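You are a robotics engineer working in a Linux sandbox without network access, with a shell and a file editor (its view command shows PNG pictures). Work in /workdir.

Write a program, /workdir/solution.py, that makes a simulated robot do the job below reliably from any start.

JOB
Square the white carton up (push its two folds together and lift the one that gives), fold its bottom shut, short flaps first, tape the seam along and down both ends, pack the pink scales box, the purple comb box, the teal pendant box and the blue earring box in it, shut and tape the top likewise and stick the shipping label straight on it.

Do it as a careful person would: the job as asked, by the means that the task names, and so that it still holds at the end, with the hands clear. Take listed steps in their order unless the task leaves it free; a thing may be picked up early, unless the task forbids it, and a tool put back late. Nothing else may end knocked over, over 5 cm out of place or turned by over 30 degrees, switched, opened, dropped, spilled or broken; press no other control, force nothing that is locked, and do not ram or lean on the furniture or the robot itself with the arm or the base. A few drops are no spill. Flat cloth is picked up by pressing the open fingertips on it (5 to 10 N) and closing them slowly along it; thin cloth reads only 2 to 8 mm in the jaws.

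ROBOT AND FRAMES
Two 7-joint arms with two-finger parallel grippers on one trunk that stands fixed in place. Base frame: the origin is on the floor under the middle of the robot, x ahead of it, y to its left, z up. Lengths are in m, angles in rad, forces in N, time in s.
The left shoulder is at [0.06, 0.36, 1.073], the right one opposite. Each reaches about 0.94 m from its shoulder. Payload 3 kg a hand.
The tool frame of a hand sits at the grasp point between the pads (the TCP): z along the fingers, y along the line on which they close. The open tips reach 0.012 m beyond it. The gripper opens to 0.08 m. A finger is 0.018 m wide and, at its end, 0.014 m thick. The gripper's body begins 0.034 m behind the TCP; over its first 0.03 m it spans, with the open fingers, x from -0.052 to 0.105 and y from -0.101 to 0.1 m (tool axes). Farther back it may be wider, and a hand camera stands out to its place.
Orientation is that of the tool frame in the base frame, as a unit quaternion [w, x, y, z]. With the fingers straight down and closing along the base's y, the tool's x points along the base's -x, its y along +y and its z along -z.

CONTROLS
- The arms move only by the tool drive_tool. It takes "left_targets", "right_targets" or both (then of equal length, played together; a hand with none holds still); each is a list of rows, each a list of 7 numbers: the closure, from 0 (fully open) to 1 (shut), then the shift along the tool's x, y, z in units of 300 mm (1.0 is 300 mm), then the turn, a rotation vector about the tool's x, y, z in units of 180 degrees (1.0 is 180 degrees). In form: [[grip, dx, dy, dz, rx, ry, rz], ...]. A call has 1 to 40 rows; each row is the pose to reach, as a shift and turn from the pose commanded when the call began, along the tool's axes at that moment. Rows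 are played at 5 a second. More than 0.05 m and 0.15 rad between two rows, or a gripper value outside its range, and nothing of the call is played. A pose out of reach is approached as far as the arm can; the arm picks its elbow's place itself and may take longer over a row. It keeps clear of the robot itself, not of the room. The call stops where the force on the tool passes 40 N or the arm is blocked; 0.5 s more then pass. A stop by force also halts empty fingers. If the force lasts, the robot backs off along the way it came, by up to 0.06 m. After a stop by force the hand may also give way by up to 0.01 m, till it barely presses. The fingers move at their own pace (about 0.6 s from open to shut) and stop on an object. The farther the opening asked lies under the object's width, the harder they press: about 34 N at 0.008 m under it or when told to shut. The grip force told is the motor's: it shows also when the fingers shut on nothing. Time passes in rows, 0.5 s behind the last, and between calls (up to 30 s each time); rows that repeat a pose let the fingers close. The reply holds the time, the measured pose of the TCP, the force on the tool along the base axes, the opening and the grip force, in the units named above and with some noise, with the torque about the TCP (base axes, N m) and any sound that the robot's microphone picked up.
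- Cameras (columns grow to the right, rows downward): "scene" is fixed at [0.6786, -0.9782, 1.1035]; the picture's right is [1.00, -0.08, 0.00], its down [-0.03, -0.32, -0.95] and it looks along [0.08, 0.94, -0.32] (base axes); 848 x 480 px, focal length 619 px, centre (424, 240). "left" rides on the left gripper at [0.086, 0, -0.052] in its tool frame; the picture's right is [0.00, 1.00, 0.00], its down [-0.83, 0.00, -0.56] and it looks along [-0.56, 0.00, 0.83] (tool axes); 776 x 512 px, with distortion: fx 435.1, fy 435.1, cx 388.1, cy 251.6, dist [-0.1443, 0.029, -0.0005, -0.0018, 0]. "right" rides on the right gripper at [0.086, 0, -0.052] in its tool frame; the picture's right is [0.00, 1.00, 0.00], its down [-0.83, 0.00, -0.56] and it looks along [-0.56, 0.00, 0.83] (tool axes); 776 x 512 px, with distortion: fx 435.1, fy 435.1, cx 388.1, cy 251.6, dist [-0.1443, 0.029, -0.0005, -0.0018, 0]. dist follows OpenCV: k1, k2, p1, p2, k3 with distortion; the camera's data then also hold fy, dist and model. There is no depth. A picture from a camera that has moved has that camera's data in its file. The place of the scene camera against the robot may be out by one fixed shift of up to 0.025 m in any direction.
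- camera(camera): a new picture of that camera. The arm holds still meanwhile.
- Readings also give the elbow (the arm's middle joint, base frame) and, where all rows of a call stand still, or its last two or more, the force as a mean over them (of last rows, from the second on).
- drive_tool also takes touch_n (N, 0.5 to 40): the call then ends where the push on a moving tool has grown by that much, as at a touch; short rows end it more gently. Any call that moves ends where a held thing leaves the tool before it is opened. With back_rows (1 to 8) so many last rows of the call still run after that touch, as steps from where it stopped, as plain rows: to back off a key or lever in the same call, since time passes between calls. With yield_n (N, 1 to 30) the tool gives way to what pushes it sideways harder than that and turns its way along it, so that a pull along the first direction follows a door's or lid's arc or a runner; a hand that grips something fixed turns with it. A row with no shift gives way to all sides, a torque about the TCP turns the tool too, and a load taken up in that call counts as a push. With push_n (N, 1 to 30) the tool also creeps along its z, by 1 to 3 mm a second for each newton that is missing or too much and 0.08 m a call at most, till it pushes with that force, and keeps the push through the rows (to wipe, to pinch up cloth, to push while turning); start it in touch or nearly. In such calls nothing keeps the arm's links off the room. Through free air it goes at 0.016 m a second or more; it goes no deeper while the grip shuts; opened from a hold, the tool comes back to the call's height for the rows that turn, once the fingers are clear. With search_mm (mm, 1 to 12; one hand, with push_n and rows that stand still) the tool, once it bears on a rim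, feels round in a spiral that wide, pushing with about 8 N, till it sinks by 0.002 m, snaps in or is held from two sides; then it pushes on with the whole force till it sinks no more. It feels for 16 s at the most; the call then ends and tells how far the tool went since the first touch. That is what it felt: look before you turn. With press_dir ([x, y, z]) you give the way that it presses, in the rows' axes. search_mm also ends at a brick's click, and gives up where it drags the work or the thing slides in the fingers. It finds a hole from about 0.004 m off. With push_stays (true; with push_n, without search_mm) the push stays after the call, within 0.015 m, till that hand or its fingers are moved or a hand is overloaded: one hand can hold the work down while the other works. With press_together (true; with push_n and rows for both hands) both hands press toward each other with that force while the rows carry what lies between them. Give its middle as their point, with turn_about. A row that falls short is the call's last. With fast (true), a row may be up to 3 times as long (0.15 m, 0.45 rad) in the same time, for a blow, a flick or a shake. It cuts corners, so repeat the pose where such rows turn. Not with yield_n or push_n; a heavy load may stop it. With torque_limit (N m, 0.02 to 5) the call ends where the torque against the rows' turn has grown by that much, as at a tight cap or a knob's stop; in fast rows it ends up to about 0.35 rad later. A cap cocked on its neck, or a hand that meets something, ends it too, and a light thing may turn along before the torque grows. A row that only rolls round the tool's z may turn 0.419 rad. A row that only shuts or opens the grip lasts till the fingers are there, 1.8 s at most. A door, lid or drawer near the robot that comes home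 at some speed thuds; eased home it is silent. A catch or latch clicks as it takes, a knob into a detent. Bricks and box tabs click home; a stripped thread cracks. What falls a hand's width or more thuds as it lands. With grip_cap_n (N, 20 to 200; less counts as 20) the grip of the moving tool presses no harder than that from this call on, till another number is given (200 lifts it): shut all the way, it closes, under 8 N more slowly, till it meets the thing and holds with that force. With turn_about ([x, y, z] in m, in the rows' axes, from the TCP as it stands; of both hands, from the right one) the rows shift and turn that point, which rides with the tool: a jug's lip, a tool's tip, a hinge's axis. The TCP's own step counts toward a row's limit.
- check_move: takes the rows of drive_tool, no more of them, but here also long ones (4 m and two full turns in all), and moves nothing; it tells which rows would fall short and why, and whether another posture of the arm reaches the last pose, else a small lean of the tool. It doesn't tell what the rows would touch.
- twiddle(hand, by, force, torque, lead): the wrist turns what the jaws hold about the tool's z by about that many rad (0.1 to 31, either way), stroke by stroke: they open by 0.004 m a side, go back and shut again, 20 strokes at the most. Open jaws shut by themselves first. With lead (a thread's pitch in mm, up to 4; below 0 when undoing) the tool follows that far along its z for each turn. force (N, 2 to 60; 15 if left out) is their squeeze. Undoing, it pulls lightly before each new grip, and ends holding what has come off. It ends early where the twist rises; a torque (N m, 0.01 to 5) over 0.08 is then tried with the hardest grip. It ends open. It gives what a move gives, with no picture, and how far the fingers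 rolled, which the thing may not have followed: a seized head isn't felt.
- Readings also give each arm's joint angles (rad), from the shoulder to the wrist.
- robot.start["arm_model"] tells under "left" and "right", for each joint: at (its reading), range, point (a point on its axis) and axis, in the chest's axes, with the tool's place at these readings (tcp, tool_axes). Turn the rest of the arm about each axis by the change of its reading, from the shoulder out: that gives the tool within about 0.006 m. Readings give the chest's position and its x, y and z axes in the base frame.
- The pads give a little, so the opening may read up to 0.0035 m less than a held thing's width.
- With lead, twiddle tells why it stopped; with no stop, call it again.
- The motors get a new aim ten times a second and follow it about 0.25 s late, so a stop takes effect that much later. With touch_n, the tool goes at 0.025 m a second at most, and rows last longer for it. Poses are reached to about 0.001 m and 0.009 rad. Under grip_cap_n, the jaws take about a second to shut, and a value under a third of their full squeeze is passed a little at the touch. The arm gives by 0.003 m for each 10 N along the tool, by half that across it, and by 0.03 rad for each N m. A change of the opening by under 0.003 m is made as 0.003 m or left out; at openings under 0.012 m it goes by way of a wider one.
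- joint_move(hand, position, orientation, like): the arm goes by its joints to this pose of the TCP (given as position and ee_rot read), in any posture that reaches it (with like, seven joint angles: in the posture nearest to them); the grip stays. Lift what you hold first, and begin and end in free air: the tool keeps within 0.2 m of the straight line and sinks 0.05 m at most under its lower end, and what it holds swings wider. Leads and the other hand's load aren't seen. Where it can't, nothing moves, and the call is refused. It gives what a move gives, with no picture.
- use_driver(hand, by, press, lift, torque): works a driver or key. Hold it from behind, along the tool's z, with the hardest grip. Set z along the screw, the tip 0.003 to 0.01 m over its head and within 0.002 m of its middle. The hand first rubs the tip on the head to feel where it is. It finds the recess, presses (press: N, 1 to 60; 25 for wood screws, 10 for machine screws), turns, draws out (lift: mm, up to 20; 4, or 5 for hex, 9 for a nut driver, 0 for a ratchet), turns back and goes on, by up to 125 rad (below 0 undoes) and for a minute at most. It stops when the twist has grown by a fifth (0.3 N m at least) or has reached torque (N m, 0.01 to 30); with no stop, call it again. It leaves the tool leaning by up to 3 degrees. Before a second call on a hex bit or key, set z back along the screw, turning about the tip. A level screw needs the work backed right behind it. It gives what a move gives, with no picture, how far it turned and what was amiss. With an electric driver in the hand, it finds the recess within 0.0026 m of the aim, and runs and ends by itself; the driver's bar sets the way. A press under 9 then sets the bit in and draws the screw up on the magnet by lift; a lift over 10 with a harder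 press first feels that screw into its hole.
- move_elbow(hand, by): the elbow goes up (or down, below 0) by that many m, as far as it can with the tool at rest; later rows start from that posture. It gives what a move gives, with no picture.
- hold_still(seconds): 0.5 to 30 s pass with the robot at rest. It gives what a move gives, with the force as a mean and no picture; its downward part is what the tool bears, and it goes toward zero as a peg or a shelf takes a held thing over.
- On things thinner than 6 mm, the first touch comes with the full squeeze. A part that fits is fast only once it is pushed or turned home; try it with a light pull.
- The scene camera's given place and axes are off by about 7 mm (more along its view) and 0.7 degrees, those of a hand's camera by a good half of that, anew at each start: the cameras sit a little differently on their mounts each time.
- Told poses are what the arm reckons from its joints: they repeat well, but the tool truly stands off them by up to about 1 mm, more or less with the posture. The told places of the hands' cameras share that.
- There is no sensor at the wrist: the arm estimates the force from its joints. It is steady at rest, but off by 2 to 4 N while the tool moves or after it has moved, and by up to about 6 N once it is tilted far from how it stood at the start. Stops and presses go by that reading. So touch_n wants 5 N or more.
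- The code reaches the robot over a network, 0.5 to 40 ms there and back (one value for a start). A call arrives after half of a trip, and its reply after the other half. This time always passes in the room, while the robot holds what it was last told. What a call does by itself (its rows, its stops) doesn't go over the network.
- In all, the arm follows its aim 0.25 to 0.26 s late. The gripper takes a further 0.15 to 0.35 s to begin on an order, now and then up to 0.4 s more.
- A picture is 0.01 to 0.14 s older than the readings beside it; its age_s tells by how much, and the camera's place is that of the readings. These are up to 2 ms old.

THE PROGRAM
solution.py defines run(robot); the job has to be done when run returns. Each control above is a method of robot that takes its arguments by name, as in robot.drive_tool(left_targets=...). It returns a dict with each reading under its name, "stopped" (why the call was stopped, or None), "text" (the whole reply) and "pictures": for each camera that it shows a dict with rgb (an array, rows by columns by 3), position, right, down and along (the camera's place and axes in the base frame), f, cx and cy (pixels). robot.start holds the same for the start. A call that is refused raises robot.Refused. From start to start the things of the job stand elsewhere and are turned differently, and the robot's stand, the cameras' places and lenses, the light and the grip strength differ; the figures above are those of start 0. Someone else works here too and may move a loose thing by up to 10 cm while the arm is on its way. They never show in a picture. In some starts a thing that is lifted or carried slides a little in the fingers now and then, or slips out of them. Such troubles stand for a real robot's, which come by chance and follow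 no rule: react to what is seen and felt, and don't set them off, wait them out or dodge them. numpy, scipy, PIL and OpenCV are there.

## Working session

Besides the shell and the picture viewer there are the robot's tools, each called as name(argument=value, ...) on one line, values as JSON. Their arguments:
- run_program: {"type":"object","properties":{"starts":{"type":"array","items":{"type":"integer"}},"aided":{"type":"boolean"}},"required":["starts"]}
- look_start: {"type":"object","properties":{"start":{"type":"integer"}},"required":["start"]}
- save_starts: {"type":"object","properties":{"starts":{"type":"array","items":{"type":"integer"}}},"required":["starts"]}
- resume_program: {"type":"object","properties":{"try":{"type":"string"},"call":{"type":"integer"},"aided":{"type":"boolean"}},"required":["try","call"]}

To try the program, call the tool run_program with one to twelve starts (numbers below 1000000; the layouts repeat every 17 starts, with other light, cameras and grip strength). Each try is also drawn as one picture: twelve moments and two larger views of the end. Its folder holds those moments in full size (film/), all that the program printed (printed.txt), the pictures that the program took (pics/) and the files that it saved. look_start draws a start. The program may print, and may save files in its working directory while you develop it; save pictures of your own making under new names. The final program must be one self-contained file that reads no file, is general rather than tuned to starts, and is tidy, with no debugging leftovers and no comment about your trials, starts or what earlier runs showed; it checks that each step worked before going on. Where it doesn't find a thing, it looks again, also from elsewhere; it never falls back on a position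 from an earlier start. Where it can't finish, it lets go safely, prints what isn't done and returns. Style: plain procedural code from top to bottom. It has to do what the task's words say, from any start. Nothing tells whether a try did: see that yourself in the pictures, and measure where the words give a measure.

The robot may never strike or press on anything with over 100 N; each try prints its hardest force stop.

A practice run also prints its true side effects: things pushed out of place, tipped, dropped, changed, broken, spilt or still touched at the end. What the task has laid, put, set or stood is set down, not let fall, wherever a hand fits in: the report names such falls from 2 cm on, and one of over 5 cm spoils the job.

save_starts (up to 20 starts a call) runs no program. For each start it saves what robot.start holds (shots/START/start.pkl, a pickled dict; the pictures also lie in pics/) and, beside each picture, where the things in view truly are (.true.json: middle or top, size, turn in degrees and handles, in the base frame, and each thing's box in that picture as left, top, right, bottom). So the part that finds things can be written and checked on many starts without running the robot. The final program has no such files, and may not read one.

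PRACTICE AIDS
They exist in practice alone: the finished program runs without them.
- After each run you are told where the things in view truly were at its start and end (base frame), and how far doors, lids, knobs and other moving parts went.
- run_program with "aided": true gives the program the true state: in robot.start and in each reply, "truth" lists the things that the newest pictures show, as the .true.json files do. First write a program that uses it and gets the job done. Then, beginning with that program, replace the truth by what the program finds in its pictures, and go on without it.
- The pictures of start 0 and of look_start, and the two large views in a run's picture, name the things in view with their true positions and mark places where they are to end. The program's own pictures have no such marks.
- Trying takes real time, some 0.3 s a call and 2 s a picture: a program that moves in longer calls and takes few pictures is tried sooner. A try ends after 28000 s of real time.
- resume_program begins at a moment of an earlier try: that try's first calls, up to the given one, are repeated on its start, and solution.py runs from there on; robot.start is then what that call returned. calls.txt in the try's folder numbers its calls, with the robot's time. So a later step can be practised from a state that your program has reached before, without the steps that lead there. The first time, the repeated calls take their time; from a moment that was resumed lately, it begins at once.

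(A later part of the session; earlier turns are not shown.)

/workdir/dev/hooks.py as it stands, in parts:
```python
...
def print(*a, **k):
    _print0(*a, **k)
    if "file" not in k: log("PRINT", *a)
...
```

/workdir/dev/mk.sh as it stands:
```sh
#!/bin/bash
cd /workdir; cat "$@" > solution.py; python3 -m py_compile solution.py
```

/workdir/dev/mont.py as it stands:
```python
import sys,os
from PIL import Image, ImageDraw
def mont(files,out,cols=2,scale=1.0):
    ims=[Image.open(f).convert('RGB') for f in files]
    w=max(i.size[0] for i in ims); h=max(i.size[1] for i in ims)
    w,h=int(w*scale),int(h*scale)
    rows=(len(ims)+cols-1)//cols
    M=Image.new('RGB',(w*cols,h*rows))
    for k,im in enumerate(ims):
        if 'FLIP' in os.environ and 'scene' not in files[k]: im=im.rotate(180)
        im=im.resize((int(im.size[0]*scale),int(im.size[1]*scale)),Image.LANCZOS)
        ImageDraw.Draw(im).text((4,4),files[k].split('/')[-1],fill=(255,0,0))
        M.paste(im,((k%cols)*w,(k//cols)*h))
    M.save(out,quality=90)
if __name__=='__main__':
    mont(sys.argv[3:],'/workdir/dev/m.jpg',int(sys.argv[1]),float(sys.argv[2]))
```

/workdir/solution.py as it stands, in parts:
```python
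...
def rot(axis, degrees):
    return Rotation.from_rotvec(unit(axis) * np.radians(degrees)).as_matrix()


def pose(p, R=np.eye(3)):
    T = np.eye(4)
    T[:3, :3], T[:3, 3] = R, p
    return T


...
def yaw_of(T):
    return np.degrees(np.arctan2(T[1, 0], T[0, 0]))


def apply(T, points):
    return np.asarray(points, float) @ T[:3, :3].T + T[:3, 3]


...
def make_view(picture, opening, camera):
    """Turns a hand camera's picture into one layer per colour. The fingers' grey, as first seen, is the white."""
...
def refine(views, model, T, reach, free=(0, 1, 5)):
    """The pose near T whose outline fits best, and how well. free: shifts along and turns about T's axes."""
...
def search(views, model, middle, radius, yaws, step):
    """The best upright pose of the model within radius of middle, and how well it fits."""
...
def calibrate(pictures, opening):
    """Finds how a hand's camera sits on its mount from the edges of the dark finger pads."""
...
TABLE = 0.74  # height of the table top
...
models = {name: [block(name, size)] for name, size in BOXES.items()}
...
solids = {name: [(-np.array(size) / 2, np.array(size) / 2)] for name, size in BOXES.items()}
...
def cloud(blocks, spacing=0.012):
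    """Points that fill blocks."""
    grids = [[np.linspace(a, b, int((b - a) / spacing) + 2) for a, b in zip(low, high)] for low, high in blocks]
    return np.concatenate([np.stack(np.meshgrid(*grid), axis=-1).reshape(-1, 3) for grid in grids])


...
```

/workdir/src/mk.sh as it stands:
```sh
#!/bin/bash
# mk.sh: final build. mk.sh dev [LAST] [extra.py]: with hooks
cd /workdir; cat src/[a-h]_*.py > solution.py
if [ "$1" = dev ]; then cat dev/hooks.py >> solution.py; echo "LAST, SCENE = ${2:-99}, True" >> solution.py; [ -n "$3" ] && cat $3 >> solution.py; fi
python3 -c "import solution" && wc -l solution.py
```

```bash
cd /workdir; ls runs/115_start83/pics | tail -30 | tr '\n' ' '; tail -90 runs/115_start83/calls.txt | cut -c1-170; cat src/e_boxes.py
```

```text
479_left.json 479_left.png 481_left.json 481_left.png 484_left.json 484_left.png 487_left.json 487_left.png 491_left.json 491_left.png 494_left.json 494_left.png 496_left.json 496_left.png 499_left.json 499_left.png 502_left.json 502_left.png 505_left.json 505_left.png 508_left.json 508_left.png 511_left.json 511_left.png 514_left.json 514_left.png 518_left.json 518_left.png 520_left.json 520_left.png 385 816.1 s drive_tool
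386 819.0 s drive_tool
387 819.0 s camera
388 822.8 s drive_tool
389 822.8 s camera
390 824.2 s drive_tool
391 826.4 s drive_tool
392 826.4 s camera
393 827.4 s drive_tool
394 829.9 s drive_tool
395 831.4 s drive_tool
396 835.0 s drive_tool
397 836.1 s drive_tool
398 838.0 s drive_tool
399 838.9 s drive_tool
400 838.9 s camera
401 842.7 s drive_tool
402 843.6 s drive_tool
403 843.6 s camera
404 847.0 s drive_tool
405 852.1 s drive_tool
406 852.1 s camera
407 853.8 s drive_tool
408 858.3 s drive_tool
409 858.3 s camera
410 860.5 s drive_tool
411 861.4 s drive_tool
412 861.4 s camera
413 863.2 s drive_tool
414 868.3 s drive_tool
415 868.3 s camera
416 870.0 s drive_tool
417 874.5 s drive_tool
418 874.5 s camera
419 876.3 s drive_tool
420 881.4 s drive_tool
421 881.4 s camera
422 883.1 s drive_tool
423 887.6 s drive_tool
424 887.6 s camera
425 889.4 s drive_tool
426 894.5 s drive_tool
427 894.6 s camera
428 896.3 s drive_tool
429 900.8 s drive_tool
430 900.8 s camera
431 903.0 s drive_tool
432 903.0 s camera
433 904.9 s drive_tool
434 910.0 s drive_tool
435 910.0 s camera
436 911.7 s drive_tool
437 916.2 s drive_tool
438 916.2 s camera
439 918.0 s drive_tool
440 923.2 s drive_tool
441 923.2 s camera
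442 924.9 s drive_tool
443 929.4 s drive_tool
444 929.4 s camera
445 931.4 s drive_tool
446 931.4 s camera
447 933.3 s drive_tool
448 938.4 s drive_tool
449 938.4 s camera
450 940.1 s drive_tool
451 944.6 s drive_tool
452 944.7 s camera
453 946.5 s drive_tool
454 951.6 s drive_tool
455 951.6 s camera
456 953.7 s drive_tool
457 956.2 s drive_tool
458 956.2 s camera
459 957.9 s drive_tool
460 962.4 s drive_tool
461 962.4 s camera
462 964.3 s drive_tool
463 969.4 s drive_tool
464 969.4 s camera
465 971.1 s drive_tool
466 975.6 s drive_tool
467 975.6 s camera
468 977.6 s drive_tool
469 977.6 s camera
470 979.2 s drive_tool
471 981.9 s drive_tool
472 982.8 s drive_tool
473 984.1 s drive_tool
474 985.4 s drive_tool


# ---------------------------------------------------------------- the boxes

WORK = placed(0.645, -0.138, 0)  # where the erect carton stands: both hands reach all round it
CARRY = 0.98  # a height at which a held box passes over the open flaps

# The hand fits into the carton only across its middle, 0.028 m to one side, so the boxes are stacked there. For each:
# that side, where its middle goes across the carton, how high its bottom is, and how far above that it is held.
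STACK = {"pink": (1, 0, 0.004, 0.023), "purple": (1, 0, 0.036, 0.016),
         "teal": (-1, -0.036, 0.06, 0.016), "blue": (1, 0.036, 0.06, 0.016)}


def other_boxes(name):
    return [other for other in BOXES if other in things and other != name]


def box_gap(name, blocks):
    return gap(apply(things[name], cloud(solids[name])), blocks)


def box_grasp(name, B, blocks, room=0.006):
    """The grasp with the most room for the left hand on a box at B, or None. The wrist keeps off the open flaps."""
    side, across, _, hold = STACK[name]
    best = None
    for yaw in yaw_of(B) + np.arange(-360, 361, 180):
        T = tips([*B[:2, 3], TABLE + hold], axes(yaw), (0.028 - side * across, 0, 0))
        in_reach = -170 < yaw < 70 and reachable("left", T) and reachable("left", at_height(T, CARRY))
        if in_reach and T[1, 3] > WORK[1, 3] + 0.23:
            free = min(gap(hand_points(T, BOXES[name][1] + 0.016), blocks), 0.02 - abs(yaw - 60 * side) * 1e-5)
            if free > room:
                best, room = T, free
    return best


def drag_path(name, keep_out, to_grasp):
    """Tool poses that slide a box under two fingertips out of keep_out and, if asked, to where it can be grasped."""
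    B, blocks, outline = things[name], others(name), cloud(solids[name])
    x, y, z = B[:3, 3]
    length, _, height = BOXES[name]

    def is_free(T):
        points = hand_points(T, 0.02)
        return (-170 < np.degrees(to_numbers(T)[5]) < 70 and reachable("left", T)
                and min(gap(points, blocks), points[:, 2].min() - TABLE) > 0.008)

    spots = [(tilt, tips(apply(B, [end * (length / 2 - 0.022), across, height / 2]), axes(yaw, lean) @ rot(X, tilt),
                         (-0.009 * np.sign(lean), 0.024 * np.sign(tilt), 0.012)))
             for across in (0, -0.012, 0.012)
             for lean, tilt in ((0, 0), (-15, 0), (20, 0), (-30, 0), (0, -15), (0, 15), (-25, -15), (-25, 15), (40, 0))
             for end in (0, -1, 1) for yaw in (0, -30, 30, -60, 60, -90, -120, -150)]
    spots = [(tilt, T) for tilt, T in spots if is_free(T) and is_free(raised(T, 0.05))]
    shifts = np.arange(-0.2, 0.201, 0.02)
    changes = sorted(((dx, dy, turn) for dx in shifts for dy in shifts for turn in range(-60, 61, 30)),
                     key=lambda change: np.hypot(*change[:2]) + abs(change[2]) / 1500)
    room = min(0.005, box_gap(name, blocks) - 0.001)
    for dx, dy, turn in changes:
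        goal = placed(x + dx, y + dy, z, yaw_of(B) + turn)
        if x + dx < min(x, 0.62) or y + dy > max(y, 0.32) or gap(apply(goal, outline), blocks + keep_out) < 0.012:
            continue
        slides = [between(B, goal, share) for share in np.linspace(0, 1, 9)]
        if all(gap(apply(T, outline), blocks) > room for T in slides) and (
                not to_grasp or box_grasp(name, goal, blocks + keep_out, 0.012) is not None):
            for tilt, spot in spots:  # a tilted hand bears with one finger, which cannot turn the box
                path = [T @ inv(B) @ spot for T in slides]
                if not (tilt and turn) and all(map(is_free, path[::-1])):
                    return path
    return None


def next_drag(name, keep_out, to_grasp):
    """The box to slide, and its path: the given box if it can go, else the nearest one that can make way for it."""
    for wanted in sorted({True, to_grasp}, reverse=True):
        path = drag_path(name, keep_out, wanted)
        if path:
            return name, path
    middle = things[name][:3, 3]
    for size in (1, 0.7):
        around = [(pose(middle), size * np.array([-0.11, -0.2, -1]), size * np.array([0.11, 0.16, 0.005]))]
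        for other in sorted(other_boxes(name), key=lambda other: norm(things[other][:2, 3] - middle[:2])):
            path = box_gap(other, around) < 0 and drag_path(other, keep_out + around, False)
            if path:
                return other, path
    raise Trouble(f"there is no room to take the {name} box")


def hover(name, hand, T, height):
    """Goes to T and looks again. True if the thing is still about where it was."""
    before = things[name]
    travel(height, **{hand: T})
    if see(name, [look(hand)]) and norm((things[name] - before)[:3, 3]) < 0.02:
        return close(before, things[name], 0.008, 8)
    move(**{hand: at_height(T, height)})
    locate(name, hand, height)
    return False


def drag_box(name, path):
    before = things[name]
    grip(left=0.02)
    if not hover(name, "left", raised(path[0], 0.04), CARRY):
        return
    path = [pose(things[name][:3, 3] - before[:3, 3]) @ T for T in path]
    move(left=raised(path[0], 0.01), step=0.01, touch_n=6)
    if move(left=raised(path[0], -0.006), step=0.002, touch_n=5):
        height = aims["left"][2, 3] - 0.0025
        try:
            move(left=[at_height(T, height) for T in path], step=0.008, turn=0.06, rest=1)
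            things[name] = path[-1] @ inv(path[0]) @ things[name]
        except Trouble as trouble:
            print(f"The {name} box did not slide all the way, because {trouble}.")
    move(left=raised(aims["left"], 0.05))
    locate(name, "left")


def clear_boxes(keep_out):
    """Slides the boxes out of the given blocks."""
    for _ in range(12):
        name = min(BOXES, key=lambda name: box_gap(name, keep_out))
        if box_gap(name, keep_out) > 0:
            return
        drag_box(*next_drag(name, keep_out, False))
    raise Trouble("the boxes are in the carton's way")


def pick_box(name):
    view = locate(name, "left")
    for other in other_boxes(name):
        see(other, [view])
    for _ in range(10):
        grasp = box_grasp(name, things[name], others(name))
        if grasp is None:
            drag_box(*next_drag(name, [], True))
            continue
        before = things[name]
        grip(left=BOXES[name][1] + 0.016)
        if not hover(name, "left", raised(grasp, 0.045), CARRY):
            continue
        grasp = things[name] @ inv(before) @ grasp
        move(left=raised(grasp, 0.035))
        if not move(left=grasp, step=0.004, rest=1, touch_n=6):
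            grip(left=0, grip_cap_n=20)
            if abs(width("left") - BOXES[name][1]) < 0.007:
                return
            grip(left=0.07)
        locate(name, "left")
    raise Trouble(f"the {name} box could not be grasped")


def stow_box(name):
    """Sets the held box on the stack in the carton. Down on the carton's floor, a tilt keeps the wrist clear."""
    side, _, bottom, hold = STACK[name]
    tilt = 7 if bottom < 0.01 else 0
    K, R = at_height(things["carton"], TABLE), rot(Y, tilt) @ axes(side * 90)
    place = K @ pose([-0.001 * tilt, side * 0.028, bottom + hold + 0.0004 * tilt], R)
    travel(CARRY, left=at_height(K @ pose(0.028 * Y, R), CARRY))
    for off in (0, -0.006, 0.006, -0.012, 0.012):  # the carton rocks on its seam, so its rim may stand to one side
        entry = pose(side * off * Y) @ place
        move(left=at_height(entry, CARRY - 0.02), rest=1)
        touched = move(left=[at_height(entry, TABLE + 0.12), raised(place, 0.012)], step=0.005, touch_n=9)
        if not touched or aims["left"][2, 3] < TABLE + 0.11:
            break
    else:
        raise Trouble("the hand does not fit into the carton")
    if aims["left"][2, 3] < place[2, 3] + 0.014:
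        move(left=at_height(place, TABLE + 0.028), step=0.002, touch_n=5)
    grip(left=BOXES[name][1] + 0.012)
    move(left=at_height(place, CARRY - 0.02), step=0.02)


def in_carton(name):
    """Looks into the open carton from above for a box's colour."""
    K = things["carton"]
    travel(CARRY - 0.02, left=at_height(K, CARRY) @ pose([0, 0, 0], axes(90 * STACK[name][0])))
    spots = apply(K, cloud([([-0.11, -0.075, 0], [0.11, 0.075, 0])], 0.005))
    return np.nansum(sample(look("left"), name, spots) > 0.5) > 30


def pack_boxes():
    true_up("open")
    park("right")
    for name in BOXES:
        for _ in range(6):
            try:
                pick_box(name)
                stow_box(name)
            except Slipped:
                grip(left=BOXES[name][1] + 0.012)
            things[name] = placed(*aims["left"][:2, 3], TABLE + BOXES[name][2] / 2)
            if in_carton(name):
                break
        else:
            raise Trouble(f"the {name} box could not be packed")
        del things[name]
```

View /workdir/runs/115_start83/film.png

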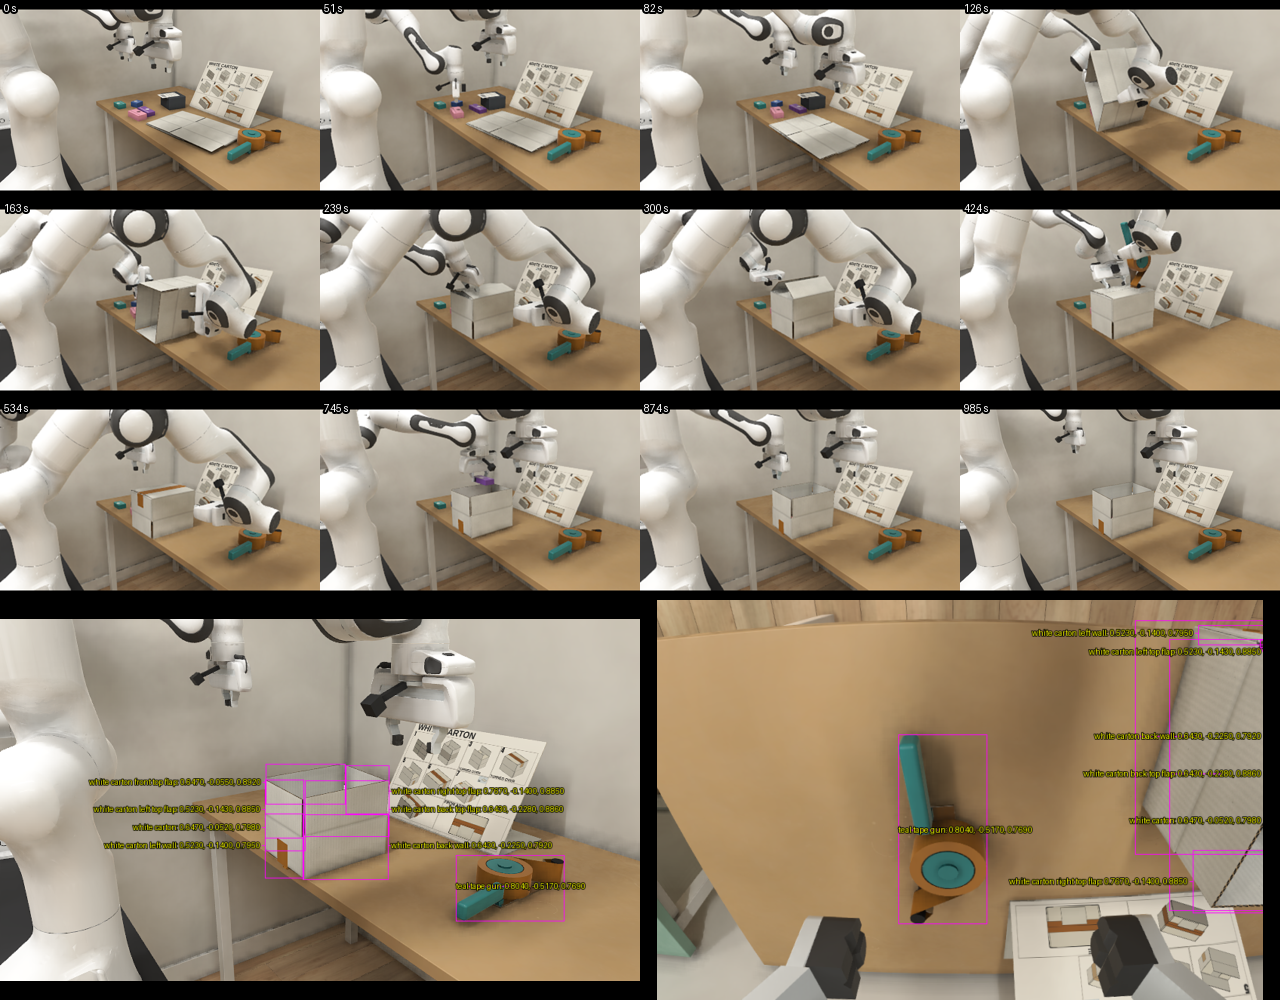

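```bash
cd /workdir && l=($(ls runs/115_start83/pics/*.png)); n=${#l[@]}; python3 dev/mont.py 4 0.42 "${l[@]:n-26:16}"; cat src/d_things.py; sed -n 1,162p src/c_vis.py
```

```text
# ---------------------------------------------------------------- the things on the table

TABLE = 0.74  # height of the table top
BOXES = {"pink": (0.1, 0.055, 0.032), "purple": (0.11, 0.05, 0.024), "teal": (0.07, 0.05, 0.028),
         "blue": (0.055, 0.05, 0.03)}

# The carton's lowest and highest corner at each stage, from the middle of its walls.
SHAPES = {"flat": ([-0.136, -0.207, -0.007], [0.136, 0.207, 0.003]),
          "lying": ([-0.136, -0.0888, -0.1235], [0.136, 0.0888, 0.1235]),
          "standing": ([-0.1235, -0.0888, -0.136], [0.1235, 0.0888, 0.136]),
          "bottom up": ([-0.1235, -0.0888, -0.136], [0.1235, 0.0888, 0.0535]),
          "on end": ([-0.136, -0.0888, -0.1235], [0.0535, 0.0888, 0.1235]),
          "open": ([-0.1235, -0.0888, -0.052], [0.1235, 0.0888, 0.136]),
          "shut": ([-0.1235, -0.0888, -0.052], [0.1235, 0.0888, 0.0535])}

# What each thing looks like, and the room it takes as blocks (lowest and highest corner), in its own frame.
models = {name: [block(name, size)] for name, size in BOXES.items()}
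models["gun"] = [drum("teal", 0.0345, 0.0092, 0.0365, 0.0259, 0.026),
                 block("teal", (0.121, 0.019, 0.032), (-0.092, -0.017, 0), 0.006)]
models["label"] = [block("paper", (0.114, 0.076, 0.0002), spacing=0.004),
                   block("black", (0.118, 0.12, 0.075), (0.03, 0, -0.0375), 0.016)]
solids = {name: [(-np.array(size) / 2, np.array(size) / 2)] for name, size in BOXES.items()}
solids["gun"] = [([-0.153, -0.028, -0.029], [-0.03, -0.005, 0.017]), ([-0.035, -0.045, -0.029], [0.09, 0.03, 0.029]),
                 ([-0.002, 0.03, -0.029], [0.074, 0.063, 0.029]), ([0.09, -0.063, -0.029], [0.154, 0.03, 0.029])]
solids["label"] = [([-0.03, -0.06, -0.075], [0.09, 0.06, 0.002]), ([-0.057, -0.04, -0.004], [-0.03, 0.04, 0.002])]

things = {}  # the poses of the things that are on the table
cameras = {}


def look(hand):
    ask("camera", camera=hand)
    return make_view(latest["pictures"][hand], width(hand), cameras[hand])


def see(name, views, radius=0.13):
    """Looks for a thing around its last place. Notes its pose and returns True if it is there."""
    last = things[name]
    spread, step = {"gun": (180, 0.008), "label": (60, 0.008), "carton": (45, 0.012)}.get(name, (90, 0.008))
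    best = search(views, models[name], last[:3, 3], radius, yaw_of(last) + np.arange(-spread, spread, 9), step)
    unmoved = refine(views, models[name], last, step / 2)
    found, fit = unmoved if unmoved[1] > max(0.45, best[1] - 0.1) else best
    if fit > 0.45:
        things[name] = found
    return fit > 0.45


def locate(name, hand, height=0.98):
    """Finds a thing from above its last place, else from places along the table."""
    x, y = things[name][:2, 3]
    above = (min(x - 0.02 - 0.8 * (height - 0.98), 0.74), y, height, 0.13)
    for x, y, z, radius in [above] + [(0.56, y + dy, 1.1, 0.45) for dy in (0, 0.18, -0.18)]:
        spot = pose([x, y, z], axes())
        if reachable(hand, spot):
            travel(height, **{hand: spot})
            view = look(hand)
            if see(name, [view], radius):
                return view
    raise Trouble(f"the {name} {'box ' * (name in BOXES)}is not to be seen")


def shape_carton(stage, T):
    """Notes the carton's stage and place. Flaps are narrower than their walls; those on top are left out."""
    low, high = np.array(SHAPES[stage])
    colour, points, first, second = block("white", high - low, (low + high) / 2)
    along, up, top = {"flat": (1, 0, 1), "lying": (2, 0, 0.11), "on end": (2, 0, 0.11)}.get(stage, (0, 2, 0.048))
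    points[abs(points[:, up]) > 0.054, along] *= 1 - 0.004 / high[along]
    if stage == "flat":  # it gapes a little toward its right fold
        points[:, 2] -= 0.02 * points[:, 1] * (points[:, 2] > -0.006)
    keep = points[:, 2] < top
    models["carton"] = [(colour, points[keep], first[keep], second[keep])]
    solids["carton"] = [(low, high)]
    things["carton"] = at_height(T, TABLE - low[2])


def locate_carton(slopes=(0,)):
    """Both hands stand off at the erect carton's sides and look at it. slopes: how its long walls may lean."""
    colour, points, *normals = models["carton"][0]
    shapes = [[(colour, points + slope * (points[:, 2:] - points[:, 2].min()) * Y, *normals)] for slope in slopes]
    for height, lean, radius in ((0.93, 85, 0.12), (1.05, 68, 0.25)):
        x, y = things["carton"][:2, 3]
        spots = {hand: pose([x, min(y + side * 0.28, 0.17), height], axes(side * 90, lean))
                 for hand, side in SIDE.items()}
        tuck_elbow(spots["left"])
        travel(0, **spots)
        views = [look(hand) for hand in HANDS]
        rough, _ = search(views, models["carton"], things["carton"][:3, 3], radius, np.arange(-45, 45, 9), 0.012)
        (left, left_fit), (right, right_fit) = (best_of(refine([view], shape, rough, 0.01) for shape in shapes)
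                                                for view in views)
        if min(left_fit, right_fit) > 0.4 and close(left, right, 0.035, 8):
            things["carton"] = between(left, right, 0.5)
            return things["carton"]
    raise Trouble("the carton does not have the shape it should")


def survey():
    """Calibrates the hand cameras and finds everything on the table."""
    pictures = {hand: [latest["pictures"][hand]] for hand in HANDS}
    for x, left, right in ((0.55, 0.3, -0.5), (0.62, 0.12, -0.26)):
        move(pose([x, left, 1.08], axes()), pose([x, right, 1.08], axes()), rest=1)
        for hand in HANDS:
            ask("camera", camera=hand)
            pictures[hand].append(latest["pictures"][hand])
    views = {}
    for hand in HANDS:
        cameras[hand] = calibrate(pictures[hand], width(hand))
        views[hand] = [make_view(picture, width(hand), cameras[hand]) for picture in pictures[hand][1:]]
    shape_carton("flat", placed(0.7, -0.2, 0))
    things["gun"] = placed(0.75, -0.5, TABLE + 0.029)
    things["label"] = placed(0.8, 0.15, TABLE + 0.075)
    things.update({name: placed(0.72, 0.2, TABLE + size[2] / 2) for name, size in BOXES.items()})
    for name in things:
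        hand = "right" if name in ("carton", "gun") else "left"
        if not see(name, views[hand], 0.3):
            locate(name, hand, 1.05)


# ---------------------------------------------------------------- keeping clear

def cloud(blocks, spacing=0.012):
    """Points that fill blocks."""
    grids = [[np.linspace(a, b, int((b - a) / spacing) + 2) for a, b in zip(low, high)] for low, high in blocks]
    return np.concatenate([np.stack(np.meshgrid(*grid), axis=-1).reshape(-1, 3) for grid in grids])


BODY = np.concatenate([cloud([([-0.025, -0.102, -0.11], [0.025, 0.102, -0.036]),
                              ([-0.052, -0.02, -0.098], [-0.025, 0.02, -0.058]),
                              ([0.025, -0.015, -0.072], [0.108, 0.015, -0.034])]),
                       cloud([([-0.045, -0.045, -0.22], [0.045, 0.045, -0.11])], 0.025)])
FINGER = cloud([([-0.009, 0, -0.015], [0.009, 0.014, 0.012]), ([-0.01, 0, -0.036], [0.01, 0.026, -0.018])])


def hand_points(T, opening):
    finger = FINGER + opening / 2 * Y
    return apply(T, np.concatenate([BODY, finger, finger * [1, -1, 1]]))


def obstacles(*names):
    return [(things[name], low, high) for name in names for low, high in solids[name]]


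def others(name):
    """All that stands on the table but one thing, and the board at the table's far side."""
    return obstacles(*(other for other in things if other != name)) + [(np.eye(4), [0.96, -0.45, 0], [2, 0.1, 2])]


def gap(points, blocks):
    """The least distance of points from blocks; below 0 where they reach into one."""
    least = np.inf
    for T, low, high in blocks:
        local = (points - T[:3, 3]) @ T[:3, :3]
        outside = np.maximum(low - local, local - high)
        least = min(least, (norm(np.maximum(outside, 0), axis=1) + np.minimum(outside.max(1), 0)).min())
    return least


# ---------------------------------------------------------------- seeing

CAMERA = pose([0.0864, 0, -0.0522], rot(Y, -34.22) @ rot(Z, 90))
# Each hue begins at one colour and is full at another; colours are log(red / green), log(blue / green).
HUES = {"pink": ((0.09, 0.04), (0.23, 0.1)), "purple": ((0.16, 0.12), (0.3, 0.32)),
        "teal": ((0.12, -0.28), (-0.16, -0.19)), "blue": ((0.05, 0.04), (-0.05, 0.19)),
        "brown": ((0.1, -0.2), (0.22, -0.44))}


def project(view, points):
    """The pixels (column, row) of points in the base frame; NaN behind the camera or far outside."""
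    p = (points - view["eye"][:3, 3]) @ view["eye"][:3, :3]
    depth = np.where(p[..., 2] > 0.01, p[..., 2], np.nan)
    x, y = p[..., 0] / depth, p[..., 1] / depth
    r2 = x * x + y * y
    k1, k2, p1, p2, k3 = view["dist"]
    k = np.where(r2 < 2.0, 1 + r2 * (k1 + r2 * (k2 + r2 * k3)), np.nan)
    return (view["cx"] + view["f"] * (x * k + 2 * p1 * x * y + p2 * (r2 + 2 * x * x)),
            view["cy"] + view["fy"] * (y * k + 2 * p2 * x * y + p1 * (r2 + 2 * y * y)))


def sample(view, layer, points):
    """A layer's values at the points; NaN outside the picture and behind the fingers."""
    u, v = np.nan_to_num(project(view, points), nan=-9.0)
    return map_coordinates(view[layer], [v, u], order=1, cval=np.nan)


def make_view(picture, opening, camera):
    """Turns a hand camera's picture into one layer per colour. The fingers' grey, as first seen, is the white."""
    view = {k: picture[k] for k in ("f", "fy", "cx", "cy", "dist")}
    told = pose(picture["position"], np.column_stack([picture[k] for k in ("right", "down", "along")]))
    view["tool"] = tool = told @ inv(CAMERA)
    view["eye"] = tool @ camera["mount"] @ CAMERA
    r, g, b = np.log(cv2.GaussianBlur(picture["rgb"].astype(np.float32), (0, 0), 0.8) + 4).transpose(2, 0, 1)
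    view.update(red=r - g, yellow=b - g, light=g)
    greys = apply(tool, [[0.0096, side * (opening / 2 + y), z] for side in (1, -1)
                         for y in (0.0105, 0.0115, 0.0125) for z in (-0.003, 0, 0.003)])
    u, v, light = (view[k] - camera.setdefault(k, np.nanmedian(sample(view, k, greys)))
                   for k in ("red", "yellow", "light"))
    fingers = np.zeros(g.shape, np.uint8)
    for side in (1, -1):
        corners = [[x, side * (opening / 2 + y), z] for x in (-0.011, 0.012)
                   for y, z in ((-0.002, 0.012), (0.016, 0.012), (-0.002, -0.04), (0.032, -0.03))]
        pixels = np.column_stack(project(view, apply(tool, corners)))
        cv2.fillConvexPoly(fingers, cv2.convexHull(np.int32(pixels[np.isfinite(pixels[:, 0])])), 1)
    hidden = np.where(fingers > 0, np.nan, 0)
    grey = np.clip(2 - np.hypot(u - 0.03, v + 0.04) / 0.1, 0, 1)
    view["pad"] = np.clip(np.median(g) + 0.3 - g, 0, 1)
    view["black"] = np.clip(-0.3 - light, 0, 0.7) / 0.7 + hidden
    view["white"] = grey * np.clip(light + 1.9, 0, 0.7) / 0.7 + hidden
    view["paper"] = grey * np.clip(light + 0.7, 0, 0.7) / 0.7 + hidden
    for name, (begin, full) in HUES.items():
        (a, b), du, dv = np.subtract(full, begin), u - begin[0], v - begin[1]
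        view[name] = np.clip((du * a + dv * b - 1.5 * abs(du * b - dv * a)) / (a * a + b * b), 0, 1) + hidden
    return view


def prism(colour, corners, bottom, top, spacing=0.008):
    """An upright prism as points on its edges, each with the normals of the two faces that meet there."""
    a = np.array([[x, y, 0.0] for x, y in corners])
    b = np.roll(a, -1, axis=0)
    normals = [unit(np.cross(q - p, Z)) for p, q in zip(a, b)]
    points = []
    for i, (p, q) in enumerate(zip(a, b)):
        for start, end, other in ((p + top * Z, q + top * Z, Z), (p + bottom * Z, q + bottom * Z, -Z),
                                  (p + bottom * Z, p + top * Z, normals[i - 1])):
            n = round(norm(end - start) / spacing)
            points += [(start + (k + 0.5) / n * (end - start), normals[i], other) for k in range(n)]
    return (colour, *np.array(points).transpose(1, 0, 2))


def block(colour, size, middle=(0, 0, 0), spacing=0.008):
    (x, y, z), (a, b, c) = middle, np.asarray(size) / 2
    return prism(colour, [(x - a, y - b), (x + a, y - b), (x + a, y + b), (x - a, y + b)], z - c, z + c, spacing)


def drum(colour, x, y, radius, bottom, top):
    angles = np.linspace(0, 2 * np.pi, 20, endpoint=False)
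    return prism(colour, np.column_stack([x + radius * np.cos(angles), y + radius * np.sin(angles)]), bottom, top,
                 min(0.008, radius / 2))


def contrast(views, model, poses, reach):
    """For each pose, from 0 to 1: how much of the model's colour ends just at its outline."""
    R, t = poses[:, :3, :3], poses[:, None, :3, 3]
    total = seen = outline = 0
    for view in views:
        eye = (view["eye"][:3, 3] - t) @ R
        for colour, points, first, second in model:
            rim = (((eye - points) * first).sum(2) > 0) != (((eye - points) * second).sum(2) > 0)
            out = reach * (first + second) / (1 + (first * second).sum(1, keepdims=True))
            inside, outside = (sample(view, colour, p @ R.transpose(0, 2, 1) + t) for p in (points - out, points + out))
            valid = rim & np.isfinite(inside - outside)
            total = total + np.where(valid, inside - outside, 0).sum(1)
            seen, outline = seen + valid.sum(1), outline + rim.sum(1)
    return total / np.maximum(seen, 0.6 * outline / len(views))


def refine(views, model, T, reach, free=(0, 1, 5)):
    """The pose near T whose outline fits best, and how well. free: shifts along and turns about T's axes."""
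    lever = max(norm(part[1], axis=1).max() for part in model)

    def moved(values):
        change = np.zeros(6)
        change[list(free)] = values
        return T @ pose(change[:3], Rotation.from_rotvec(change[3:] / lever).as_matrix())

    fine = max(0.0003, 0.003 * min(norm(view["eye"][:3, 3] - T[:3, 3]) for view in views))
    best = np.zeros(len(free))
    for reach in np.geomspace(reach, fine, 4):
        simplex = best + reach * np.vstack([np.zeros(len(free)), np.eye(len(free))])
        best = minimize(lambda v: -sum(contrast(views, model, moved(v)[None], reach * s)[0] for s in (0.5, 1)), best,
                        method="Nelder-Mead",
                        options=dict(initial_simplex=simplex, xatol=reach / 12, fatol=1, maxfev=60 * len(free))).x
    return moved(best), contrast(views, model, moved(best)[None], max(2 * fine, 0.002))[0]


def best_of(fits):
    return max(fits, key=lambda fit: fit[1], default=(None, -1))


def search(views, model, middle, radius, yaws, step):
    """The best upright pose of the model within radius of middle, and how well it fits."""
    colour, points = model[0][:2]
    anchor = points.mean(0)
    offsets = np.arange(-radius, radius + 1e-6, step)
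    spots = np.array([middle + x * X + y * Y + anchor[2] * Z for x in offsets for y in offsets])
    patch = np.array([[x, y, 0] for x in (-1, 0, 1) for y in (-1, 0, 1)]) * step * 1.5
    filled = np.max([np.nan_to_num(sample(view, colour, spots[:, None] + patch)).mean(1) for view in views], axis=0)
    spots = spots[(filled > 0.3) | (norm((spots - middle)[:, :2], axis=1) < 2 * step)]
    turns = [rot(Z, yaw) for yaw in yaws]
    poses = np.array([pose(spot - R @ anchor, R) for spot in spots for R in turns])
    thinned = [(part[0], *(a[::max(1, len(a) // 80)] for a in part[1:])) for part in model]
    scores = np.concatenate([contrast(views, thinned, poses[i:i + 2000], step) for i in range(0, len(poses), 2000)])
    fits = []
    for _ in range(3):
        T = poses[scores.argmax()]
        fits.append(refine(views, model, T, step))
        scores[(norm(poses[:, :3, 3] - T[:3, 3], axis=1) < 2.5 * step) & (poses[:, :3, 0] @ T[:3, 0] > 0.9)] = -1
    return best_of(fits)


def calibrate(pictures, opening):
    """Finds how a hand's camera sits on its mount from the edges of the dark finger pads."""
    camera = {"mount": np.eye(4)}
    views = [make_view(picture, opening, camera) for picture in pictures]
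    view = dict(views[0], pad=np.min([view["pad"] for view in views], axis=0))
    edges = [(np.multiply([x, opening / 2 + y, z], [1, side, 1]), first, second)
             for side in (1, -1) for k in np.linspace(0, 1, 6)
             for x, y, z, first, second in ((0.0096, 0.003 + 0.004 * k, 0.0094, X, Z),
                                            (-0.008, 0.001 + 0.005 * k, -0.0056, -X, -Z),
                                            (0.0096, 0.0091, 0.012 * k - 0.0046, X, side * Y),
                                            (0.013 * k - 0.0062, 0.0083, -0.0056, -Z, side * Y))]
    pads = [("pad", *np.array(edges).transpose(1, 0, 2))]
    steps = np.arange(-0.0135, 0.014, 0.0015)
    poses = np.array([view["tool"] @ pose([x, y, z]) for x in steps for y in steps for z in steps])
    seen, _ = refine([view], pads, poses[contrast([view], pads, poses, 0.0015).argmax()], 0.0015, (0, 1, 2, 3))
    camera = {"mount": inv(seen) @ view["tool"]}
    make_view(pictures[0], opening, camera)
    return camera
```

View /workdir/dev/m.jpg

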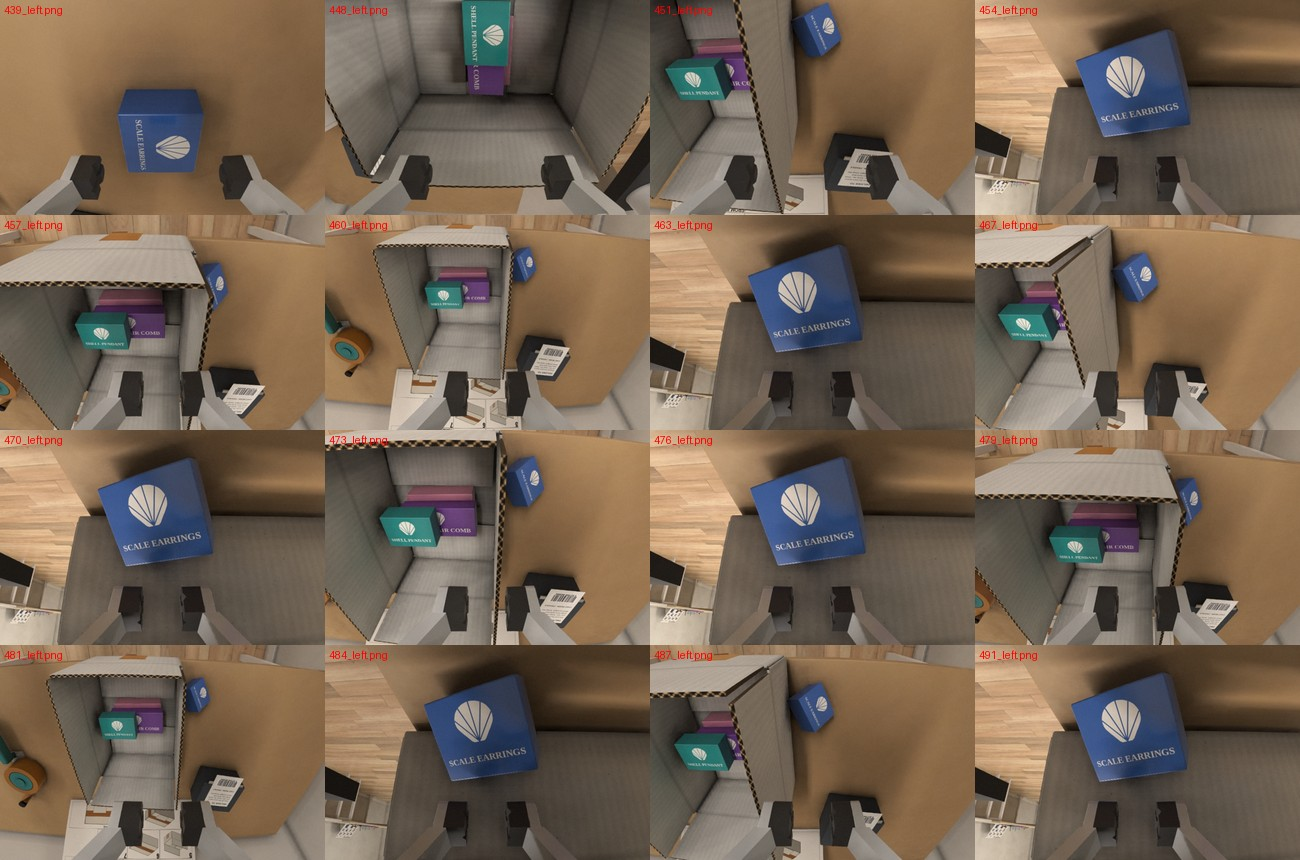

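```bash
cd /workdir && ls runs/115_start83/pics | head -16 | tr '\n' ' '; cat runs/115_start83/pics/451_left.json | head -c 900; echo; ls dev | tr '\n' ' '; grep -ln "calibrate" dev/*.py | head
```

```text
000_left.json 000_left.png 000_right.json 000_right.png 000_scene.json 000_scene.png 002_left.json 002_left.png 003_right.json 003_right.png 005_left.json 005_left.png 006_right.json 006_right.png 010_left.json 010_left.png {"position": [0.5395, -0.0218, 1.0325], "right": [-0.0008, 1.0, 0.0067], "down": [0.8295, -0.0031, 0.5585], "along": [0.5586, 0.0061, -0.8294], "f": 435.1, "cx": 388.1, "cy": 251.6, "fy": 435.1, "dist": [-0.1443, 0.029, -0.0005, -0.0018, 0], "model": "radial", "age_s": 0.019}
G67.pkl a.jpg a.png b.jpg bias.py boxreg.py br0.pkl br1.pkl c0.txt c1.txt cal.pkl chk2d.py ck.pkl col.py cols.py cols0.pkl cols1.pkl cover.py dbg.py e1.py e_boxes.bak el.py exp_label.py fake.py fallback_089.py fallback_094.py fallback_099.py fallback_101.py fallback_110.py fallback_115.py far.py fg.py fg0.txt fg1.txt fin.sh g_tape_090.py g_tape_103.py gl.sh guns.pkl hooks.py k1.py kin.py lab.py last.sh lay.py layouts.py lib0.py log.txt lv.py m.jpg m1.jpg m_left0.jpg m_left1.jpg m_right0.jpg m_right1.jpg m_scene0.jpg m_scene1.jpg mc.py mc0_new.txt mc0_old.txt mc1_new.txt mc1_old.txt mc_10_4.pkl mc_1_5.pkl mk.sh mont.py mounts.pkl near.py near2.py p.py p_flip.py p_look.py p_look2.py p_sq.py plan.py q.py q2.py reg.py reg0.pkl reg1.pkl reg2.py s1.py s2.py s3.py s4.py s5.py s6.py s7.py s8.py show.sh snd.py sub.py sum.sh t.py t1.py t2.py t3.py t4.py t5.py t6.py tg.sh tools.py top.py tp.sh tr.sh u1.py u2.py u3.py u4.py u5.py u6.py u7.py up.py vt.py x.py x_abort.py x_fall.py x_near.py x_near2.py x_up.py dev/fallback_089.py
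dev/fallback_094.py
dev/fallback_099.py
dev/fallback_101.py
dev/fallback_110.py
dev/fallback_115.py
dev/far.py
dev/u1.py
dev/u4.py
dev/u5.py
```

```bash
cd /workdir && cp -r src dev/src_115 && cat > dev/fb.py <<'E'
import sys, json, time; sys.path.insert(0, '/workdir')
from solution import *
def load(p):
    j = json.load(open(p + '.json')); j = {k: np.array(v) if isinstance(v, list) else v for k, v in j.items()}
    j['rgb'] = cv2.imread(p + '.png')[..., ::-1]; return j
d = '/workdir/runs/115_start83/pics/'
cam = calibrate([load(d + n) for n in ('000_left', '002_left', '005_left')], 0.08)
V = {n: make_view(load(d + '%d_left' % n), o, cam) for n, o in ((451, .062), (454, .02), (460, .02), (467, .02), (481, .02), (487, .02), (473, .02))}
name = 'blue'
for combo in ((451, 460), (451, 481, 467), (460, 481)):
    views = [V[n] for n in combo]; t0 = time.time()
    print(combo, [v['tool'][:3, 3].round(2) for v in views])
    for axis, angle in [(X, 0)] + [(ax, a) for ax in (X, Y) for a in (30, 60, 90)]:
        A = pose([0, 0, 0], rot(axis, angle)); h = -apply(A, cloud(solids[name], 1))[:, 2].min()
        model = [(c, apply(A, p), a @ A[:3, :3].T, b @ A[:3, :3].T) for c, p, a, b in models[name]]
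        T, fit = search(views, model, np.array([0.72, 0.15, TABLE + h]), 0.3, np.arange(-180, 180, 9), 0.008)
        B, f6 = refine(views, models[name], T @ A, 0.004, range(6))
        print('  ', axis, angle, T[:3, 3].round(3), '%.0f fit %.2f' % (yaw_of(T), fit), '| 6dof', B[:3, 3].round(3), B[:3, 2].round(2), '%.2f' % f6)
    print(time.time() - t0)
E
src/mk.sh; python3 dev/fb.py
```

```text
1466 solution.py
(451, 460) [array([ 0.63, -0.02,  0.98]), array([ 0.56, -0.09,  1.1 ])]
   [1. 0. 0.] 0 [ 0.595 -0.014  0.755] 115 fit 0.64 | 6dof [ 0.597 -0.014  0.761] [0.13 0.18 0.98] 0.70
   [1. 0. 0.] 30 [ 0.597 -0.014  0.765] -154 fit 0.85 | 6dof [ 0.597 -0.012  0.764] [-0.3   0.66  0.68] 0.90
   [1. 0. 0.] 60 [ 0.595 -0.01   0.769] -157 fit 0.72 | 6dof [ 0.597 -0.012  0.764] [-0.3   0.66  0.69] 0.90
   [1. 0. 0.] 90 [ 0.598 -0.012  0.765] 174 fit 0.56 | 6dof [ 0.598 -0.012  0.766] [0.13 0.99 0.04] 0.55
   [0. 1. 0.] 30 [ 0.596 -0.011  0.767] 123 fit 0.58 | 6dof [ 0.594 -0.012  0.77 ] [-0.33  0.79  0.52] 0.83
   [0. 1. 0.] 60 [ 0.593 -0.012  0.771] 114 fit 0.84 | 6dof [ 0.594 -0.012  0.772] [-0.33  0.8   0.51] 0.84
   [0. 1. 0.] 90 [ 0.6   -0.022  0.768] 112 fit 0.49 | 6dof [ 0.599 -0.021  0.771] [-0.23  0.97  0.05] 0.45
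4.569514751434326
(451, 481, 467) [array([ 0.63, -0.02,  0.98]), array([ 0.56, -0.09,  1.1 ]), array([ 0.58, -0.01,  0.98])]
   [1. 0. 0.] 0 [ 0.595 -0.014  0.755] -64 fit 0.67 | 6dof [ 0.596 -0.013  0.761] [0.13 0.06 0.99] 0.73
   [1. 0. 0.] 30 [ 0.597 -0.014  0.765] -155 fit 0.91 | 6dof [ 0.596 -0.013  0.766] [-0.31  0.67  0.68] 0.93
   [1. 0. 0.] 60 [ 0.595 -0.01   0.769] -157 fit 0.76 | 6dof [ 0.596 -0.013  0.766] [-0.31  0.67  0.68] 0.93
   [1. 0. 0.] 90 [ 0.601 -0.022  0.765] 20 fit 0.47 | 6dof [ 0.6   -0.022  0.767] [ 0.46 -0.89  0.06] 0.56
   [0. 1. 0.] 30 [ 0.596 -0.016  0.767] 116 fit 0.60 | 6dof [ 0.597 -0.014  0.763] [0.12 0.25 0.96] 0.75
   [0. 1. 0.] 60 [ 0.593 -0.012  0.771] 113 fit 0.87 | 6dof [ 0.594 -0.012  0.772] [-0.34  0.79  0.51] 0.88
   [0. 1. 0.] 90 [ 0.598 -0.021  0.768] 112 fit 0.53 | 6dof [ 0.597 -0.021  0.771] [-0.43  0.9   0.04] 0.51
6.348377466201782
(460, 481) [array([ 0.56, -0.09,  1.1 ]), array([ 0.56, -0.09,  1.1 ])]
   [1. 0. 0.] 0 [ 0.601 -0.01   0.755] 18 fit 0.60 | 6dof [ 0.592 -0.016  0.776] [-0.21 -0.05  0.98] 0.65
   [1. 0. 0.] 30 [ 0.597 -0.013  0.765] -151 fit 0.77 | 6dof [ 0.598 -0.012  0.76 ] [-0.29  0.67  0.68] 0.79
   [1. 0. 0.] 60 [ 0.595 -0.012  0.769] -166 fit 0.75 | 6dof [ 0.598 -0.011  0.758] [-0.28  0.66  0.7 ] 0.80
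   [1. 0. 0.] 90 [ 0.599 -0.012  0.765] -7 fit 0.61 | 6dof [ 0.594 -0.014  0.772] [-0.08 -1.    0.01] 0.69
   [0. 1. 0.] 30 [ 0.596 -0.012  0.767] 125 fit 0.66 | 6dof [ 0.594 -0.013  0.772] [-0.33  0.76  0.56] 0.81
   [0. 1. 0.] 60 [ 0.593 -0.013  0.771] 113 fit 0.82 | 6dof [ 0.593 -0.014  0.773] [-0.33  0.77  0.55] 0.81
   [0. 1. 0.] 90 [ 0.598 -0.013  0.768] 81 fit 0.61 | 6dof [ 0.594 -0.013  0.77 ] [ 0.12  0.99 -0.02] 0.74
4.507981061935425
```

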